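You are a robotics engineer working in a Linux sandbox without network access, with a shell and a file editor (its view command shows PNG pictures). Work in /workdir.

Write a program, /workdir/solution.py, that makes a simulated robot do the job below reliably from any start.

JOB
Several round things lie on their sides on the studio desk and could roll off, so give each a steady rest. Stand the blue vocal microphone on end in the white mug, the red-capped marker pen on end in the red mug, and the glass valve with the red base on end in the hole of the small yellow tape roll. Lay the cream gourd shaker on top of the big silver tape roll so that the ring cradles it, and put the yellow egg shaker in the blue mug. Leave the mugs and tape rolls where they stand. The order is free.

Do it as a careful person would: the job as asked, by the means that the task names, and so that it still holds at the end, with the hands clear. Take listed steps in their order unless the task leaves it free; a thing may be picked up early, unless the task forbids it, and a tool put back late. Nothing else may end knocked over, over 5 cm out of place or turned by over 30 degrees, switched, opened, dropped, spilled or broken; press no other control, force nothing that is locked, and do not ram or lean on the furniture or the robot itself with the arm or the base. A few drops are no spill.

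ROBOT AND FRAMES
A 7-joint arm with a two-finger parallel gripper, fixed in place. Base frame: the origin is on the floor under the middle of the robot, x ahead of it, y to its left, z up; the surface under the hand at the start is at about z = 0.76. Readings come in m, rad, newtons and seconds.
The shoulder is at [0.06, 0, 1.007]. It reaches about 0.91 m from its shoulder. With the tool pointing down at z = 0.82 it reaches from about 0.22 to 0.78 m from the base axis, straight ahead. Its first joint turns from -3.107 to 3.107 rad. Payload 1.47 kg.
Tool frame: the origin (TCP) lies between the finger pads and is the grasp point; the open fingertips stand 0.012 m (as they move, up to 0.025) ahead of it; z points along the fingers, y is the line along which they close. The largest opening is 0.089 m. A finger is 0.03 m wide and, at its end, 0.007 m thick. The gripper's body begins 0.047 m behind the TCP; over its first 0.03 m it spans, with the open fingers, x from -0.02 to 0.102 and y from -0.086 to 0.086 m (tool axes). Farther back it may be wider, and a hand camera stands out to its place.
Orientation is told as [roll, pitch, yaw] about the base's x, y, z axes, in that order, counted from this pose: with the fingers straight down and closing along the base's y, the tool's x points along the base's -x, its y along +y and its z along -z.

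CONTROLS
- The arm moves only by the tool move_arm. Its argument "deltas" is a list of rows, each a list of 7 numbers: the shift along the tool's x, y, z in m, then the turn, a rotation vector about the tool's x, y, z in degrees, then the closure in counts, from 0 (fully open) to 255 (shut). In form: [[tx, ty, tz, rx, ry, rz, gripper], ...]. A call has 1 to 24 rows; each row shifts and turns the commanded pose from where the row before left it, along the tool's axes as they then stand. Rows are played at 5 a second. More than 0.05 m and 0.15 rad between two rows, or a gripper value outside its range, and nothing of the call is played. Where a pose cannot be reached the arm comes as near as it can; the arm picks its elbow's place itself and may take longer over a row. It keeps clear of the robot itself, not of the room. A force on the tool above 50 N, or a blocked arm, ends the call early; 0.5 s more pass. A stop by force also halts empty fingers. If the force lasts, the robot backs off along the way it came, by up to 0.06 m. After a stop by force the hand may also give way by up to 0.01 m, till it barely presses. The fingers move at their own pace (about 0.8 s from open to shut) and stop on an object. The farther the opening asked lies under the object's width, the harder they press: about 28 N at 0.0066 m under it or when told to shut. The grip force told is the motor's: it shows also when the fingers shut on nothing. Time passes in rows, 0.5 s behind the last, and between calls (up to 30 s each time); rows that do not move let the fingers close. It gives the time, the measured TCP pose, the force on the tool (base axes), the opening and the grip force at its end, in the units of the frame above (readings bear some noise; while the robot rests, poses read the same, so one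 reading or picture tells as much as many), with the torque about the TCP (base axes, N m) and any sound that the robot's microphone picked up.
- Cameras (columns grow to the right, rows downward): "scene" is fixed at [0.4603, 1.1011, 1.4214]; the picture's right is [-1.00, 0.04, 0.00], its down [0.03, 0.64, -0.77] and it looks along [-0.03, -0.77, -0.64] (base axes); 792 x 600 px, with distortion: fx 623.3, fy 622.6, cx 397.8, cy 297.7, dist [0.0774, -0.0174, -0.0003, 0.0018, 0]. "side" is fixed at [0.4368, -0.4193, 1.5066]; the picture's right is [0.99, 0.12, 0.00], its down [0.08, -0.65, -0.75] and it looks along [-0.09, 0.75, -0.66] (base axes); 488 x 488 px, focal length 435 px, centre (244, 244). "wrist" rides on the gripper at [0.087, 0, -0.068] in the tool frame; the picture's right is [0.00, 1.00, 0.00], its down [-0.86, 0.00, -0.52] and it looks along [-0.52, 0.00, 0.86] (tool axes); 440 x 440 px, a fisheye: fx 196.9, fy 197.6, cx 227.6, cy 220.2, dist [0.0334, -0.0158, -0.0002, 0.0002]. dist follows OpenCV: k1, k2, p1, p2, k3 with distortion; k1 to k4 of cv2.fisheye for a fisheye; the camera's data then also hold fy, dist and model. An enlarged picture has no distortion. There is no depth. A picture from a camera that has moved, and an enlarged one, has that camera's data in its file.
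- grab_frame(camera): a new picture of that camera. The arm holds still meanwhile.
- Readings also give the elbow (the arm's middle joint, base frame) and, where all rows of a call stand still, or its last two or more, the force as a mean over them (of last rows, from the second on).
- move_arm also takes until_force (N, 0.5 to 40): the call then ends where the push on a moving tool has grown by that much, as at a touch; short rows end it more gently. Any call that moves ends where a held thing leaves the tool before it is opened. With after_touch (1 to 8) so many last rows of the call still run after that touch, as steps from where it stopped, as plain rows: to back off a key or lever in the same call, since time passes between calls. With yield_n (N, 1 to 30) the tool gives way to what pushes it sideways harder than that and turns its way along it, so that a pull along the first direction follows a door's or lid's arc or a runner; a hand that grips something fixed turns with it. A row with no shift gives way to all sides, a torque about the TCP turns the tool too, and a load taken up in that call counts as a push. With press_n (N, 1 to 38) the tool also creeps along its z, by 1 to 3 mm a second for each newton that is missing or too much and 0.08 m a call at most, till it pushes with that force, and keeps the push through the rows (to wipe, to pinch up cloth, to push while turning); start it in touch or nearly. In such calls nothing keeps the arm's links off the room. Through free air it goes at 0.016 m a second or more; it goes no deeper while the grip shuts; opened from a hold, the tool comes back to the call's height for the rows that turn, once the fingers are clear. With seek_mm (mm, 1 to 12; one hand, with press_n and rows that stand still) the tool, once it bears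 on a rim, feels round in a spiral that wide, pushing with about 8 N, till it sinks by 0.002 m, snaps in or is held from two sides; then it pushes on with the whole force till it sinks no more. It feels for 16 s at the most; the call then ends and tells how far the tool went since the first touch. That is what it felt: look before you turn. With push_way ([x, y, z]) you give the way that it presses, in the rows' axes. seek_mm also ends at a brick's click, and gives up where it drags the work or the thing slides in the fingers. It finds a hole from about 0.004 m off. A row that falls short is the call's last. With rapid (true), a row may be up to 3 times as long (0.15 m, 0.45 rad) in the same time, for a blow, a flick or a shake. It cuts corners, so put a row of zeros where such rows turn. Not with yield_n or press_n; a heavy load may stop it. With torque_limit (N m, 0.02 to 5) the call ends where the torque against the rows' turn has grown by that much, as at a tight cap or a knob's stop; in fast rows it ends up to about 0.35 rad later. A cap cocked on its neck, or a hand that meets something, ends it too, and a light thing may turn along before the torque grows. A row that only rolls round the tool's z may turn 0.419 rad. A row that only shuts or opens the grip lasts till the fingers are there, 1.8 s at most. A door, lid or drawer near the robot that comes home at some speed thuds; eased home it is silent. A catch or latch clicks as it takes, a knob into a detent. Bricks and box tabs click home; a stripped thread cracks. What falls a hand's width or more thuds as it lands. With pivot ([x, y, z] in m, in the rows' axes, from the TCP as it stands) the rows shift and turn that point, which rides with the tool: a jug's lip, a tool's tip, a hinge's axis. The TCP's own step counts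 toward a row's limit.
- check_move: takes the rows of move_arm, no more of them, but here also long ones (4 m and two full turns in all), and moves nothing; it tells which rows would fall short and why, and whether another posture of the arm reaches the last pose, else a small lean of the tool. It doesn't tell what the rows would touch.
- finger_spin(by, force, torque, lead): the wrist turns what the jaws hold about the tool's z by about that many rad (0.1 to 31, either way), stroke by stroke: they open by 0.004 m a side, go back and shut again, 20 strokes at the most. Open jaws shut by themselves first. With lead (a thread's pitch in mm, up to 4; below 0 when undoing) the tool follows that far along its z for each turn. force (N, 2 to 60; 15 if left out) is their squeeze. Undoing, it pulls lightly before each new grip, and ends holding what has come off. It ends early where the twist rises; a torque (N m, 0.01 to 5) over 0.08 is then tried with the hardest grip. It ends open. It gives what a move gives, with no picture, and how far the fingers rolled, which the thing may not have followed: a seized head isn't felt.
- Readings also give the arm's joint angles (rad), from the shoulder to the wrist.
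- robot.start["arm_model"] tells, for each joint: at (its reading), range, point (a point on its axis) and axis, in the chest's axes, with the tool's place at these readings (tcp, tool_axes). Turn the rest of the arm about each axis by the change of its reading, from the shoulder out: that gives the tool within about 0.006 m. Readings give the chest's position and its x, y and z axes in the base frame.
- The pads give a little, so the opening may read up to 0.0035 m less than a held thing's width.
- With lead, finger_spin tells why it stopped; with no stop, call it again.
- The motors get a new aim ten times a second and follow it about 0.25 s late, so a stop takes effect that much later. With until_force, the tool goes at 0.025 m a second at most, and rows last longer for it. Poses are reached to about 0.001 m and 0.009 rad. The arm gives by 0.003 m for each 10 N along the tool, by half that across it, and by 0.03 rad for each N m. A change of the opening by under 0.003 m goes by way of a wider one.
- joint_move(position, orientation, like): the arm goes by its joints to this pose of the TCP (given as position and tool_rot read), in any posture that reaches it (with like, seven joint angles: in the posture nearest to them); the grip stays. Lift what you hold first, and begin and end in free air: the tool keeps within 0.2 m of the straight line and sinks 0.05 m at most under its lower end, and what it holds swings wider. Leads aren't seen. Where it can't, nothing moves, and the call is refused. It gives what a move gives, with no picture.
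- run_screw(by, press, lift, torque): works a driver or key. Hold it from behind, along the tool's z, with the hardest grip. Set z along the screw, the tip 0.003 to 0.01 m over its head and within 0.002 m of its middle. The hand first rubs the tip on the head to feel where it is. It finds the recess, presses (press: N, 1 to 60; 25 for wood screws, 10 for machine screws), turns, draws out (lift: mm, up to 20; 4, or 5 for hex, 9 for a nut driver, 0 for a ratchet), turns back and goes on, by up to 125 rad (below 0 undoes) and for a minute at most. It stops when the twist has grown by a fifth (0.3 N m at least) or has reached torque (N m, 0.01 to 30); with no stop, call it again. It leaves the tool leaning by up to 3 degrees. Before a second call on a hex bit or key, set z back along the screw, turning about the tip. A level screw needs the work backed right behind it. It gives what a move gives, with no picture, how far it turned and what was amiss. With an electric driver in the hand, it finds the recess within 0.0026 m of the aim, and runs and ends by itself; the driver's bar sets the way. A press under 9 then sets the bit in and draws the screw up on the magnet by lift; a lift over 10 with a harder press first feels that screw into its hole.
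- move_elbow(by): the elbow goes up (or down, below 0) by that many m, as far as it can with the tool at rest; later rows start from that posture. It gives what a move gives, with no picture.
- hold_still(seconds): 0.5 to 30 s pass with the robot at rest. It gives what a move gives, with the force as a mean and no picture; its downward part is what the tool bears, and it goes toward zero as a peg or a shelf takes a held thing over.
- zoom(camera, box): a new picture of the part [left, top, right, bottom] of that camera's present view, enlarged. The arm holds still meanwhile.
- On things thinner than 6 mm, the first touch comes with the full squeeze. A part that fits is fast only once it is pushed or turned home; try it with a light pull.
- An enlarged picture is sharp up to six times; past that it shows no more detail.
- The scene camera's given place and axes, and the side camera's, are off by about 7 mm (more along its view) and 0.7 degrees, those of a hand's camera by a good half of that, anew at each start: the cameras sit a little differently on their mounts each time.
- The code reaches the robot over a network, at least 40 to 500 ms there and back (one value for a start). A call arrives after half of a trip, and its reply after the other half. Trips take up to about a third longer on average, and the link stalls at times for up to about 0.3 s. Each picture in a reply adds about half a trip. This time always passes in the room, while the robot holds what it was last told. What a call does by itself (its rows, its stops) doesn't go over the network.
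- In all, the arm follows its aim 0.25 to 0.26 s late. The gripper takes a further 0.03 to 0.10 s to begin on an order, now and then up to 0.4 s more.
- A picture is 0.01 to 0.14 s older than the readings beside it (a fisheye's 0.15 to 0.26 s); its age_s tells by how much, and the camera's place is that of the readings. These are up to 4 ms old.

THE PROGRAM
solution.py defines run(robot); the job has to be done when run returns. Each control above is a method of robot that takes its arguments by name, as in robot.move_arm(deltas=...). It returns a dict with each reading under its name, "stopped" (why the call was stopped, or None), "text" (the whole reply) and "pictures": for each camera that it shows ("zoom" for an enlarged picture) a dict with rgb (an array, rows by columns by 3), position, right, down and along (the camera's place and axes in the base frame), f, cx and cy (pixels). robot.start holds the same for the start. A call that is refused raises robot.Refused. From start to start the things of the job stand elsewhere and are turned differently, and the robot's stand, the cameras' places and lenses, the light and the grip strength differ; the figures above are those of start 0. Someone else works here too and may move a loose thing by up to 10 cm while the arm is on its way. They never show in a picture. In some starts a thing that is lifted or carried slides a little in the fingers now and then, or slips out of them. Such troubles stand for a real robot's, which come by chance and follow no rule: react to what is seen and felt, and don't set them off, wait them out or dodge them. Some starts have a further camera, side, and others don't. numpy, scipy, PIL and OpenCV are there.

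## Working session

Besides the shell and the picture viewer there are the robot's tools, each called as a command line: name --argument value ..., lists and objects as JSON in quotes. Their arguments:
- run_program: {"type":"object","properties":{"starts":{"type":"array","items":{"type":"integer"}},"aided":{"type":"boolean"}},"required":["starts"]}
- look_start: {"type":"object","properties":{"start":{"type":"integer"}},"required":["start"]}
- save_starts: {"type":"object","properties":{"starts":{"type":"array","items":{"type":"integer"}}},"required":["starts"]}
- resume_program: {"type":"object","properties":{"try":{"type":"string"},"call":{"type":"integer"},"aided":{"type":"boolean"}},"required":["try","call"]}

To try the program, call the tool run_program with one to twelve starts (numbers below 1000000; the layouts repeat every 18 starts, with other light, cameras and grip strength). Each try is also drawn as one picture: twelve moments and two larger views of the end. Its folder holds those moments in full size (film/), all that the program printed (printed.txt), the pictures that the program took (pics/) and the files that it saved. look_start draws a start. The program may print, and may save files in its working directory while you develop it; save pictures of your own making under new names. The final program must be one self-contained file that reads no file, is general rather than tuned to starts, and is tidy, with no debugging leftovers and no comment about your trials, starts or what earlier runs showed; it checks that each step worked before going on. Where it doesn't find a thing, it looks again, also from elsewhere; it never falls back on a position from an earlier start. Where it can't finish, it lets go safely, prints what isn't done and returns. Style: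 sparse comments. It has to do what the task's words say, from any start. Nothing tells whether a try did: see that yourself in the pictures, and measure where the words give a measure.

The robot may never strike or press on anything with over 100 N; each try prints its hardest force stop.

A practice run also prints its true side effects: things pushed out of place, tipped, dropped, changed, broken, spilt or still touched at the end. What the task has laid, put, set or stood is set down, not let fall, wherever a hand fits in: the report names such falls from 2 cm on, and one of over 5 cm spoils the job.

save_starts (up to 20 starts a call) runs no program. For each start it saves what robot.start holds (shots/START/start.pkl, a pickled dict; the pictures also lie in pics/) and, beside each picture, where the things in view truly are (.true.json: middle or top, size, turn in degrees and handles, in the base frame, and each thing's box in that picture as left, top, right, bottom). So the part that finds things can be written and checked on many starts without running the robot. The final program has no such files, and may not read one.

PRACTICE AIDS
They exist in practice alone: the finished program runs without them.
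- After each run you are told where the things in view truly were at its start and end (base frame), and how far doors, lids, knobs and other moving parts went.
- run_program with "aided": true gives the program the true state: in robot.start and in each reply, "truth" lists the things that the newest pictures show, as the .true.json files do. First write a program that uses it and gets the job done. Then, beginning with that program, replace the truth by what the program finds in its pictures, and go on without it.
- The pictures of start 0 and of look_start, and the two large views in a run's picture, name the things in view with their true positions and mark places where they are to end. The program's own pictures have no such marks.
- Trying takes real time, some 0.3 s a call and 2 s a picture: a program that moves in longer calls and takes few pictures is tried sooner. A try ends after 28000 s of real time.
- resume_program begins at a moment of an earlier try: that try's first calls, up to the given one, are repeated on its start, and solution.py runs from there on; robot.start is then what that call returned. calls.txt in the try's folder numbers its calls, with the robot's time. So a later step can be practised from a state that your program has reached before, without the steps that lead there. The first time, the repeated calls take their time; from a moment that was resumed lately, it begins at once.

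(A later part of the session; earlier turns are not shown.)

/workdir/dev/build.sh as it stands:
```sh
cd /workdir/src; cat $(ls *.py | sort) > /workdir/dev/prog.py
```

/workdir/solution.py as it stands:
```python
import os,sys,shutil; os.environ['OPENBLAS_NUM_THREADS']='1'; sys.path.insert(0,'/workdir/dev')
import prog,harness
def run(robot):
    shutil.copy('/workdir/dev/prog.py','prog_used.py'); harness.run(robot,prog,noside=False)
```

```bash
cd /workdir; sed -n '12,200p' runs/033_start187/dbg.txt | grep -v stopped: | cut -c1-170 | head -70; for s in 179 183 186; do echo == $s; grep -B3 -A5 "TROUBLE" runs/033_start$s/dbg.txt | cut -c1-170; done; grep "red mug" runs/033_start179/dbg.txt | cut -c1-150
```

```text
 16   38.3s cpu  16 survey {'scene': [-0.4, -0.9, 8.7, -2.0, -0.5, -2.5], 'wrist': [4.4, -1.6, 4.4, 2.4, 0.4, 5.3], 'side': [1.1, -1.2, -4.0, 3.3, 2.7, -3.2]} lamp [745.0
    red mug 0.67; blue mug 0.65; silver roll 0.67; yellow roll 0.68; white mug 0.42; microphone 0.70; gourd 0.65; egg 0.82; pen 0.72; valve 0.71 handles [(-136, -135.0), 
 18   48.3s cpu  18 choose egg final cost0.0 tilt0 pitch0 s-4 w68 [1.0, 0.3, 0.0, 2.0, 0.0, 0.9, -1.1]
 21   49.6s cpu  19 find egg n2 True 0.81 at [376.0, 496.0] err[-1.0, 1.0, 0.0] yaw 113/112 elev 0/tilt0 z[0.76, 0.803]
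 23   55.7s cpu  21 choose egg final cost0.0 tilt0 pitch-0 s-4 w68 [1.0, 0.5, 0.0, 1.7, 0.0, 1.0, -1.0]
 26   57.0s cpu  22 find egg n2 True 0.68 at [377.0, 496.0] err[0.0, 1.0, 0.0] yaw 113/112 elev 0/tilt0 z[0.76, 0.803]
 30   66.3s cpu  22 picked egg w45.3 [4.1, 0.0, 14.5]
 33   70.6s cpu  22 carry placings cost2.1 tilt22 to go [0.0, 0.0, 0.0] w44.9 [0.9, 0.9, -0.0, 0.9, -0.0, 0.9, 0.1]
 37   71.9s cpu  23 gauge egg 0.74 [0.86, 0.37, 0.16] moved [-0.2, -0.4, 0.5] 4.3deg err[0.0, -0.0, -0.0] yaw 48/48 elev 26/tilt22 z[0.88, 0.941] w44.9
 37   71.9s cpu  23 find blue mug n3 True 0.59 at [543.0, 626.0] err[1.0, 1.0, 0.0]
 39   75.7s cpu  23 carry placings cost2.1 tilt22 to go [0.0, -0.0, 0.0] w44.9 [0.9, 0.9, -0.0, 0.9, -0.0, 0.9, 0.1]
 41   82.1s cpu  23 lower short -2.3 [0.9, -1.4, 0.8] stopped in row 17: the force on the tool changed by as much as was asked; the commanded pose now lies on the row's l
 46   87.6s cpu  23 let go
 50   88.9s cpu  23 at_rest egg n3 True True 0.70 off[-1.0, 5.0, 28.0] err[0.0, 0.0, -0.0] yaw 32/35 elev 2/tilt36 z[0.758, 0.819]
 53  100.5s cpu  28 choose gourd final cost4.0 tilt57 pitch50 s29 w89 [0.5, 0.9, -0.2, 1.4, -1.4, 0.5, -0.5]
 56  101.8s cpu  28 find gourd n2 True 0.59 at [881.0, 127.0] err[1.0, 2.0, 0.0] yaw 132/-47 elev 0/tilt0 z[0.76, 0.83]
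 61  112.8s cpu  28 picked gourd w74.8 [-10.8, -0.0, 29.3]
 66  121.6s cpu  28 carry placings cost2.1 tilt51 to go [-0.0, 0.0, 0.0] w74.8 [0.8, 0.5, -0.0, 1.7, -0.5, 1.7, -0.8]
 70  122.8s cpu  29 gauge gourd 0.56 [0.0, 0.61, 0.47] moved [-2.3, -0.5, -0.8] 1.6deg err[0.0, 2.0, 3.0] yaw 97/-84 elev -1/tilt45 z[0.823, 0.924] w74.8
 70  122.8s cpu  30 find silver roll n3 True 0.44 at [450.0, 180.0] err[-1.0, -0.0, 0.0]
 71  126.9s cpu  30 carry placings cost2.5 tilt50 to go [-0.0, -0.0, -0.0] w74.8 [0.8, 0.5, -0.0, 1.7, -0.5, 1.6, -0.8]
 73  131.1s cpu  30 lower short 6.9 [0.3, -0.4, -1.3] stopped in row 8: the force on the tool changed by as much as was asked; the commanded pose now lies on the row's li
 79  138.1s cpu  30 let go
 83  139.3s cpu  31 at_rest gourd n3 True True 0.64 off[-1.0, -1.0, 85.0] err[-1.0, -0.0, 2.0] yaw 98/-84 elev -3/tilt47 z[0.793, 0.892]
 86  152.6s cpu  38 choose pen final cost0.0 tilt10 pitch-10 s-50 w41 [0.9, 0.2, 0.0, 2.2, -0.0, 0.6, 0.0]
 89  153.9s cpu  38 find pen n2 True 0.82 at [437.0, 453.0] err[-1.0, 2.0, -0.0] yaw 51/51 elev -0/tilt0 z[0.76, 0.778]
 93  162.7s cpu  38 picked pen w16.9 [45.6, -0.0, 27.4]
 97  168.7s cpu  38 carry placings cost0.4 tilt80 to go [1.0, 0.0, 0.0] w16.9 [1.4, 0.2, -0.0, 2.1, -0.9, 1.9, -0.6]
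101  169.9s cpu  39 gauge pen 0.53 [0.37, 0.58, 0.46] moved [-0.5, 0.4, -1.2] 0.5deg err[-1.0, -0.0, 1.0] yaw 111/22 elev -89/tilt90 z[0.873, 1.008] w16.9
101  169.9s cpu  39 find red mug n3 True 0.61 at [328.0, 259.0] err[-2.0, 0.0, 0.0]
102  173.1s cpu  39 carry placings cost0.4 tilt81 to go [0.0, 0.0, 1.0] w16.9 [1.4, 0.3, -0.0, 2.1, -0.9, 1.9, -0.6]
104  181.2s cpu  39 lower short 0.4 [-0.2, 0.4, 0.6] stopped in row 14: the force on the tool changed by as much as was asked; the commanded pose now lies on the row's li
110  188.2s cpu  40 let go
114  189.4s cpu  40 at_rest pen n3 True True 0.55 off[2.0, -1.0, 75.0] err[-2.0, -1.0, 1.0] yaw -57/-53 elev -90/tilt90 z[0.767, 0.902]
117  201.0s cpu  45 choose microphone final cost0.0 tilt17 pitch20 s26 w56 [0.7, 0.6, 0.0, 1.6, 0.0, 0.6, -0.1]
120  202.3s cpu  45 find microphone n2 True 0.75 at [605.0, 479.0] err[-0.0, 1.0, -3.0] yaw -135/-135 elev 3/tilt0 z[0.759, 0.808]
126  214.6s cpu  45 picked microphone w33.4 [20.1, -0.0, 19.2]
133  234.4s cpu  46 carry placings cost0.2 tilt70 to go [1.0, -0.0, 0.0] w33.4 [0.7, 0.9, -0.0, 1.1, -1.3, 1.1, -1.3]
137  235.6s cpu  47 gauge microphone 0.44 [0.53, 0.27, 0.17] moved [-0.7, 0.5, -2.4] 1.9deg err[1.0, -1.0, 2.0] yaw -29/-24 elev 88/tilt87 z[0.873, 1.086] w33.4
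137  235.6s cpu  48 find white mug n3 True 0.35 at [754.0, 373.0] err[1.0, 1.0, 0.0]
138  240.3s cpu  48 carry placings cost0.2 tilt72 to go [-0.0, 0.0, 0.0] w33.4 [0.8, 0.9, -0.0, 1.1, -1.4, 1.1, -1.3]
140  248.5s cpu  48 lower short 0.9 [0.0, -0.6, 0.6] stopped in row 14: the force on the tool changed by as much as was asked; the commanded pose now lies on the row's li
146  255.6s cpu  48 let go
150  256.9s cpu  49 at_rest microphone n3 True True 0.49 off[5.0, -0.0, 114.0] err[3.0, 1.0, 2.0] yaw -149/-24 elev 89/tilt88 z[0.766, 0.979]
150  256.9s cpu  54 postponed valve
158  268.5s cpu  55 at_rest egg n5 False False 0.10 off[-11.0, 13.0, 29.0] err[-10.0, 8.0, 1.0] yaw -40/35 elev 0/tilt36 z[0.758, 0.819]
164  275.5s cpu  56 at_rest egg n4 True True 0.85 off[-2.0, 5.0, 27.0] err[-0.0, 0.0, -1.0] yaw 34/35 elev 3/tilt36 z[0.758, 0.819]
166  275.5s cpu  57 at_rest microphone n5 True True 0.48 off[6.0, 0.0, 111.0] err[4.0, 1.0, -1.0] yaw 51/-24 elev 89/tilt88 z[0.766, 0.979]
171  295.3s cpu  64 choose valve LAY cost0.5 tilt0 pitch0 s18 w55 [0.8, 0.2, 0.0, 2.2, 0.0, 0.8, 0.4]
174  296.6s cpu  65 find valve n2 True 0.66 at [421.0, 327.0] err[1.0, 1.0, 0.0] yaw -160/-160 elev 0/tilt0 z[0.76, 0.791]
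178  305.1s cpu  65 picked valve w30.5 [18.1, 0.0, 10.8]
181  308.8s cpu  65 carry layings cost0.0 tilt0 to go [1.0, -0.0, 0.0] w30.5 [0.7, 0.3, -0.0, 2.0, 0.0, 0.8, -0.0]
185  310.1s cpu  66 gauge valve 0.82 [0.86, 0.68, 0.77] moved [-0.5, -0.4, -0.5] 1.9deg err[1.0, 1.0, 1.0] yaw -139/-139 elev 2/tilt1 z[0.809, 0.84] w30.5
186  313.4s cpu  66 carry layings cost0.0 tilt2 to go [-0.0, -0.0, -0.0] w30.5 [0.7, 0.3, -0.0, 2.0, 0.0, 0.7, -0.0]
188  318.7s cpu  66 lower short 2.2 [0.6, -0.1, 0.5] stopped in row 11: the force on the tool changed by as much as was asked; the commanded pose now lies on the row's li
191  323.4s cpu  66 let go
194  324.6s cpu  66 find valve n2 True 0.71 at [471.0, 351.0] err[1.0, 2.0, 1.0] yaw -140/-140 elev 0/tilt0 z[0.76, 0.791]
196  333.3s cpu  71 choose valve final cost4.4 tilt30 pitch30 s23 w55 [0.8, 0.1, -0.1, 2.6, -0.0, -0.1, 0.0]
199  334.6s cpu  71 find valve n2 True 0.59 at [470.0, 350.0] err[-0.0, 1.0, 1.0] yaw -140/-140 elev 0/tilt0 z[0.76, 0.791]
203  343.9s cpu  72 picked valve w30.8 [12.8, -0.0, 25.2]
206  349.3s cpu  72 carry placings cost0.7 tilt60 to go [-0.0, -1.0, 0.0] w30.8 [0.9, 0.4, -0.0, 2.1, -1.4, 1.0, -0.8]
210  350.6s cpu  72 gauge valve 0.68 [0.69, 0.64, 0.61] moved [1.5, 0.6, -0.0] 0.4deg err[-1.0, 1.0, -1.0] yaw 119/-24 elev 89/tilt90 z[0.799, 0.895] w30.8
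210  350.6s cpu  72 find yellow roll n3 True 0.66 at [560.0, 292.0] err[-0.0, 1.0, 0.0]
211  353.4s cpu  73 carry placings cost0.5 tilt59 to go [1.0, 1.0, 0.0] w30.8 [0.9, 0.4, -0.0, 2.1, -1.4, 1.0, -0.8]
213  359.3s cpu  73 lower short -1.7 [-0.5, -0.3, -0.1] stopped in row 16: the force on the tool changed by as much as was asked; the commanded pose now lies on the row's
219  366.3s cpu  73 let go
227  371.2s cpu  76 at_rest valve n4 True True 0.62 off[1.0, 1.0, 47.0] err[-0.0, 1.0, 0.0] yaw -170/-24 elev 90/tilt90 z[0.76, 0.855]
234  378.9s cpu  77 at_rest egg n5 False False 0.10 off[-11.0, 13.0, 29.0] err[-9.0, 8.0, 1.0] yaw -40/35 elev 0/tilt36 z[0.758, 0.819]
240  385.7s cpu  77 at_rest egg n4 True True 0.87 off[-2.0, 5.0, 26.0] err[-0.0, 0.0, -2.0] yaw 34/35 elev 4/tilt36 z[0.758, 0.819]
246  392.6s cpu  80 at_rest valve n4 True True 0.64 off[1.0, 1.0, 47.0] err[-0.0, 1.0, 0.0] yaw -162/-24 elev 90/tilt90 z[0.76, 0.855]
== 179
== 183
    red mug 0.67; blue mug 0.50; silver roll 0.70; yellow roll 0.68; white mug 0.71; microphone 0.77; gourd 0.78; egg 0.87; pen 0.73; valve 0.68 handles [(48, 46.0), (-48
 18   39.9s cpu  14 choose egg final cost0.0 tilt0 pitch-0 s-4 w68 [1.2, -0.3, -0.0, 2.6, -0.0, 0.8, 0.3]
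 21   41.1s cpu  14 find egg n2 True 0.82 at [196.0, 315.0] err[-0.0, -1.0, 0.0] yaw -129/-129 elev -0/tilt0 z[0.76, 0.803]
 26   51.5s cpu  14 pick_up TROUBLE the fingers missed the egg
 30   56.9s cpu  14 recovered
 43   71.7s cpu  16 find egg n4 True 0.83 at [258.0, 256.0] err[-1.0, -1.0, 1.0] yaw -120/-120 elev 0/tilt0 z[0.76, 0.803]
 43   71.7s cpu  17 examine egg [257.0, 256.0, 782.0] True 0.83 err[-1.0, -1.0, 1.0] yaw -120/-120 elev 0/tilt0 z[0.76, 0.803]
 43   71.7s cpu  17 sought ('egg',) True
 45   80.5s cpu  19 choose egg final cost0.5 tilt0 pitch-0 s-4 w68 [0.9, -0.3, -0.0, 2.7, -0.0, 0.8, -0.1]
== 186
 49   87.0s cpu  25 choose gourd final cost2.2 tilt33 pitch10 s2 w89 [0.3, 0.9, -0.0, 1.0, -0.6, 1.2, -0.1]
 52   88.2s cpu  25 find gourd n2 True 0.42 at [782.0, 86.0] err[-1.0, -1.0, 0.0] yaw 44/-135 elev -0/tilt0 z[0.76, 0.83]
 60  105.9s cpu  25 set down here
 60  105.9s cpu  25 check_grip TROUBLE the gourd slid out to the fingertips
 64  110.7s cpu  25 recovered
 77  125.2s cpu  27 find gourd n4 True 0.61 at [801.0, 69.0] err[-0.0, -1.0, -0.0] yaw 42/-138 elev 0/tilt45 z[0.745, 0.845]
 77  125.2s cpu  29 examine gourd [801.0, 69.0, 795.0] True 0.61 err[-0.0, -1.0, -0.0] yaw 42/-138 elev 0/tilt45 z[0.745, 0.845]
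 77  125.2s cpu  29 sought ('gourd',) True
 79  136.5s cpu  34 choose gourd final cost7.3 tilt33 pitch10 s2 w89 [0.3, 1.1, -0.0, 0.8, -0.6, 1.3, -0.2]
 10   12.1s cpu   1 find red mug n3 True 0.53 at [295.0, 270.0] err[-1.0, 0.0, 0.0]
    red mug 0.64; blue mug 0.60; silver roll 0.68; yellow roll 0.77; white mug 0.62; microphone 0.72; gourd 0.65; egg 0.82; pen 0.73; valve 0.68 handl
 22   47.9s cpu  19 find red mug n2 True 0.49 at [364.0, 210.0] err[0.0, -0.0, 0.0]
 92  150.4s cpu  42 find red mug n3 True 0.62 at [365.0, 210.0] err[1.0, -0.0, 0.0]
```

```bash
cd /workdir && sh dev/build.sh && wc -l dev/prog.py && awk 'length>120' dev/prog.py; python3 - <<'E'
import ast,re,collections
src=open('/workdir/dev/prog.py').read(); t=ast.parse(src)
words=collections.Counter(re.findall(r'\w+',src))
for n in ast.walk(t):
    if isinstance(n,(ast.FunctionDef,ast.ClassDef)) and words[n.name]<2: print('unused def',n.name)
    if isinstance(n,ast.Name) and isinstance(n.ctx,ast.Store) and words[n.id]<2: print('unused name',n.id)
    if isinstance(n,ast.Attribute) and isinstance(n.ctx,ast.Store) and words[n.attr]<2: print('unused attr',n.attr)
    if isinstance(n,(ast.Import,ast.ImportFrom)):
        for a in n.names:
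            if words[a.asname or a.name]<2: print('unused import',a.name)
    if isinstance(n,ast.FunctionDef):
        loads={x.id for x in ast.walk(n) if isinstance(x,ast.Name) and isinstance(x.ctx,ast.Load)}
        for x in ast.walk(n):
            if isinstance(x,ast.Name) and isinstance(x.ctx,ast.Store) and x.id not in loads and x.id!='_': print('unused local',n.name,x.id)
        for a in n.args.args:
            if a.arg not in loads and a.arg!='self': print('unused arg',n.name,a.arg)
E
grep -n "open(\|imread\|imwrite\|pickle\|truth\|print(\|sleep" dev/prog.py; echo; grep -no "# .*" dev/prog.py | grep -v -- "-----" | cut -c1-150
```

```text
1788 dev/prog.py
unused def run
1757:            print(f"Trouble: {trouble}")
1788:    print("Not done: " + "; ".join(left) if left else "All five things are at rest.")

139:# the side that was on top as it lay
218:# in the shade, the wood tints it
220:# yellow, or lamplit
247:# glare stays white
307:# seen end on from afar, it looks like any round hole
356:# how a shift of the point moves its edge, per m
357:# where the edge was found, in m
384:# A change of tint counts for more than one of brightness, which may be only a shadow.
450:# Only the valve's dome tells how it leans, and it has few edges.
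561:# The gooseneck lamp and the end of the desk that it is clamped to, measured from the foot of its neck.
701:# the loudspeaker behind the desk,
702:# its stand,
703:# and the screen
745:# Along the forearm from the wrist, along the wrist's hinge, and radius.
795:# short of a straight elbow
858:# places along the thing to take it by, with their costs
859:# leans of the hand toward the thing's nearer end, in degrees, with their costs
860:# how far the fingers reach past its axis
861:# the least length of contact with a pad
862:# the height of its middle when it rests in the target
890:# the posture at `outer`
891:# the opening of the empty fingers
907:# where the arm's balls were when something unseen stopped it
991:# it has eight flat sides
1017:# its light washes the colours out
1021:# where it can't be laid flat, its far end goes down first
1057:# The grip never comes out just as planned, so more than one end should be open.
1118:# other ways through these postures are likely blocked too
1188:# a level tool has no unique roll and yaw
1235:# its pictures lag behind
1259:# the least match for a thing in a new place, and for one where it is expected
1262:# a valve that stops shorter of its place than this is on the roll's rim
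1294:# colours alone don't tell these apart
1390:# A patch of lamplight looks much like the gourd.
1396:# nothing else looks like these
1521:# whether that leans shows only from above
1535:# the opening at which the held thing was last measured
1651:# A spiral that runs its full course can turn the roll a little, so none follows such a one.
1673:# its hole leaves no room for doubt
1744:# until its neighbours are out of the way
```

```bash
cd /workdir && cat src/d_room.py
```

```text
# ---------------------------------------------------------------- the desk and what stands on it

# The gooseneck lamp and the end of the desk that it is clamped to, measured from the foot of its neck.
LAMP_FOOT = np.array([[0.042, -0.018], [0.042, 0.02], [-0.03, 0.02], [-0.03, -0.018]])
DESK_END = np.array([[0.74, 0.112], [0.042, 0.112], [-0.024, -0.019], [-0.075, -0.144], [-0.2, -0.52],
                     [0.74, -0.52]])
LAMP_NECK = np.array([[0.03, 0, 0.015], [0, 0, 0.02], [0.011, -0.003, 0.16], [0.034, -0.01, 0.23],
                      [0.075, -0.022, 0.305], [0.115, -0.033, 0.335], [0.15, -0.043, 0.32], [0.151, -0.043, 0.29]])
LAMP_SPOT = np.array([0.2, -0.06, 0.0])
CELL = 0.005
MAP_LOW, MAP_HIGH = np.array([-0.4, -1.0]), np.array([1.3, 1.2])
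CLUTTER_HEIGHT = 0.055


def wood_map(pictures):
    """The desk's plane from above: 1 where the pictures show wood, -1 where not, 0 where they don't tell."""
    xy = grid(MAP_LOW, MAP_HIGH, CELL)
    points = np.concatenate([xy, np.full(xy.shape[:2] + (1,), DESK)], -1)
    total, count = np.zeros(xy.shape[:2]), np.zeros(xy.shape[:2])
    for picture in pictures:
        uv = picture.project(points)
        weight = picture.shows(points, uv) * ramp(sample(picture.rgb.min(-1), uv), 225, 190)
        total += weight * ((0.9 + 1.1 * sample(lit_like_desk(picture.rgb), uv)) * picture.colour(uv, WOOD) - 1)
        count += weight
    return (total / np.maximum(count, 0.5)).astype(np.float32)


def find_lamp(wood):
    """The place and the axes of the gooseneck lamp, or None."""
    def best_fit(stride, yaws):
        cell, chart = stride * CELL, cv2.blur(wood, (stride, stride))[::stride, ::stride]
        half = int(0.9 / cell)
        offsets = cell * grid([-half] * 2, [half + 1] * 2, 1)
        fits = []
        for yaw in yaws:
            axes = turn(yaw * UP)[:2, :2]
            top, foot = (cv2.fillPoly(np.zeros(offsets.shape[:2], np.float32), [np.round(
                16 * (outline @ axes.T / cell + half))[:, ::-1].astype(np.int32)], 1, shift=4)
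                for outline in (DESK_END, LAMP_FOOT))
            edge, beyond = (cv2.blur(top, (int(size / cell) | 1,) * 2) for size in (0.07, 0.4))
            pattern = (top - edge - 0.3 * beyond * (1 - top)) * (offsets @ axes[:, 1] > -0.35) * (1 - foot)
            pattern -= 0.8 * foot * top
            scores = cv2.filter2D(chart, -1, pattern / np.abs(pattern).sum(), borderType=cv2.BORDER_CONSTANT)
            place = MAP_LOW + cell * np.array(np.unravel_index(np.argmax(scores), scores.shape))
            fits.append((scores.max(), yaw, *place))
        return max(fits)

    _, yaw, _, _ = best_fit(3, np.radians(np.arange(0, 360, 3)))
    score, yaw, x, y = best_fit(1, yaw + np.radians(np.arange(-3, 3.1, 0.75)))
    return (np.array([x, y, DESK]), turn(yaw * UP)) if score > 0.35 else None


def find_handle(mug, pictures):
    """The direction in which a mug's handle points: it shows as a narrow arc that differs from both its sides."""
    ways = heading(np.radians(np.arange(0, 360, 4)))[:, None]
    angles = np.radians(np.linspace(-55, 80, 10))[:, None]
    points = mug.centre + (0.045 + 0.026 * np.cos(angles)) * ways + (0.051 + 0.027 * np.sin(angles)) * UP
    tangents = np.gradient(points, axis=1)
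    scores = np.zeros(len(ways))
    for picture in pictures:
        across = 0.01 * unit(np.cross(tangents, points - picture.position))
        tint = np.log(picture.rgb + 20)
        tint -= 0.85 * tint.mean(-1, keepdims=True)
        middle, left, right = (sample(tint, picture.project(points + k * across)) for k in (0, 1, -1))
        ridge = np.sqrt(np.maximum(dot(middle - left, middle - right), 0))
        scores += np.mean((ramp(ridge, 0.012, 0.12) - 0.3) * picture.shows(points, picture.project(points)), 1)
    return ways[np.argmax(scores + 0.5 * (np.roll(scores, 1) + np.roll(scores, -1))), 0]


def segment_distance(points, a, b):
    t = np.clip(dot(points - a, b - a) / dot(b - a, b - a), 0, 1)
    return norm(points - a - t[..., None] * (b - a))


def box_distance(across, along):
    return np.hypot(np.maximum(across, 0), np.maximum(along, 0)) + np.minimum(np.maximum(across, along), 0)


def thing_distance(points, thing):
    shape = thing.shape
    s = dot(points - thing.centre, thing.axis)
    r = norm(points - thing.point(s))
    along = np.maximum(shape.foot - s, s - shape.top)
    if shape.hollow:
        return box_distance(np.maximum(shape.bore - r, r - shape.radius), along)
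    return box_distance(r - shape.radius_at(np.clip(s, shape.foot + 0.001, shape.top - 0.001)), along)


def disc(size):
    return cv2.getStructuringElement(cv2.MORPH_ELLIPSE, (size, size))


class Room:
    """What is known of the desk top."""

    def __init__(self):
        self.things, self.handles = {}, {}
        self.lamp = self.covered = self.clutter = self.inland = None

    def map_clutter(self, wood):
        """Notes the desk's extent, and whatever else than the job's things covers it."""
        near = norm(grid(MAP_LOW, MAP_HIGH, CELL)) < 1.15
        solid = cv2.morphologyEx(((wood > 0.2) & near).astype(np.uint8), cv2.MORPH_OPEN, disc(7))
        outlines, _ = cv2.findContours(solid, cv2.RETR_EXTERNAL, cv2.CHAIN_APPROX_SIMPLE)
        top = cv2.fillPoly(np.zeros_like(solid), [cv2.convexHull(max(outlines, key=cv2.contourArea))], 1)
        self.inland = CELL * np.subtract(*(cv2.distanceTransform(part, cv2.DIST_L2, 5) for part in (top, 1 - top)))
        self.covered = (wood < -0.4) & (cv2.erode(top, disc(5)) > 0)
        self.tell_from_clutter(self.things.values())

    def tell_from_clutter(self, things):
        xy = grid(MAP_LOW, MAP_HIGH, CELL)
        for thing in things:
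            shape = thing.shape
            points = np.concatenate([xy, np.full(xy.shape[:2] + (1,), thing.centre[2])], -1)
            self.covered &= (norm(points - thing.centre) > shape.radius + 0.012 if shape.hollow
                             else thing_distance(points, thing) > 0.008)
        covered = cv2.morphologyEx(self.covered.astype(np.uint8), cv2.MORPH_CLOSE, disc(3))
        covered = cv2.morphologyEx(covered, cv2.MORPH_OPEN, disc(7))
        self.clutter = CELL * (cv2.distanceTransform(1 - covered, cv2.DIST_L2, 5) - 0.5)

    @staticmethod
    def look_up(chart, points):
        i, j = np.moveaxis(np.clip(np.round((points[..., :2] - MAP_LOW) / CELL), 0,
                                   np.array(chart.shape) - 1).astype(int), -1, 0)
        return chart[i, j]

    def distance(self, points, skip=()):
        """From each point to the nearest obstacle, other than the desk top and the things named in `skip`."""
        gaps = [box_distance(norm(level(points) - SHOULDER) - 0.09, points[..., 2] - 1.07)]
        for name, thing in self.things.items():
            if name in skip:
                continue
            gaps.append(thing_distance(points, thing))
            if name in self.handles:
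                grip = thing.centre + 0.056 * self.handles[name]
                gaps.append(segment_distance(points, grip + 0.035 * UP, grip + 0.065 * UP) - 0.021)
        if self.clutter is not None:
            gaps.append(box_distance(self.look_up(self.clutter, points), points[..., 2] - DESK - CLUTTER_HEIGHT))
        if self.lamp is not None:
            local = (points - self.lamp[0]) @ self.lamp[1]
            gaps += [segment_distance(local, a, b) - 0.018 - 0.025 * b[2] for a, b in zip(LAMP_NECK, LAMP_NECK[1:])]
            cabinet = box_distance(local @ [0.98, -0.2, 0] + 0.04, local @ [0.2, 0.98, 0] - 0.125)
            gaps += [box_distance(cabinet, 0.29 - local[..., 2]),   # the loudspeaker behind the desk,
                     local @ [0.93, -0.37, 0] + 0.13,               # its stand,
                     box_distance(local[..., 0] - 0.05, local[..., 1] + 0.48)]   # and the screen
        return np.min(gaps, 0)

    def hides(self, eye, points, name):
        """Which of the points lie behind other things than the named one."""
        hidden = np.zeros(len(points), bool)
        ray = points - eye
        for thing in self.things.values():
            shape = thing.shape
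            if thing.name == name:
                continue
            if shape.hollow:
                start = level(eye - thing.centre)
                a, b = dot(level(ray), ray) + 1e-12, ray @ start
                for radius, sign in ((shape.radius, -1), (shape.bore, -1), (shape.radius, 1)):
                    root = b * b - a * (start @ start - radius ** 2)
                    t = (sign * np.sqrt(np.abs(root)) - b) / a
                    hidden |= (root > 0) & (t > 0) & (t < 1) & (eye[2] + t * ray[:, 2] < DESK + shape.top)
            else:
                radius = shape.radius_at(0.0)
                hidden |= rod_hides(thing.point(shape.foot + radius), thing.point(shape.top - radius), radius, eye, ray)
        return hidden


def rod_hides(a, b, radius, eye, ray):
    """Which of the rays from the eye pass through a rod with round ends."""
    across = (b - a) - (ray @ (b - a) / dot(ray, ray))[:, None] * ray
    nearest = a - eye + np.clip(across @ (eye - a) / (dot(across, across) + 1e-12), 0, 1)[:, None] * (b - a)
    t = dot(nearest, ray) / dot(ray, ray)
    return (t > 0) & (t < 1) & (norm(nearest - t[:, None] * ray) < radius)
```

```bash
cd /workdir && sh dev/build.sh && cp dev/prog.py solution.py && rm -rf v/src_c9a && cp -r src v/src_c9a && md5sum solution.py && ls runs | sed 's/.*start//' | sort -n | uniq | tail -3
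```

```text
d7fb86642f2498dcc14f5569481f4879  solution.py
209
210
211
```

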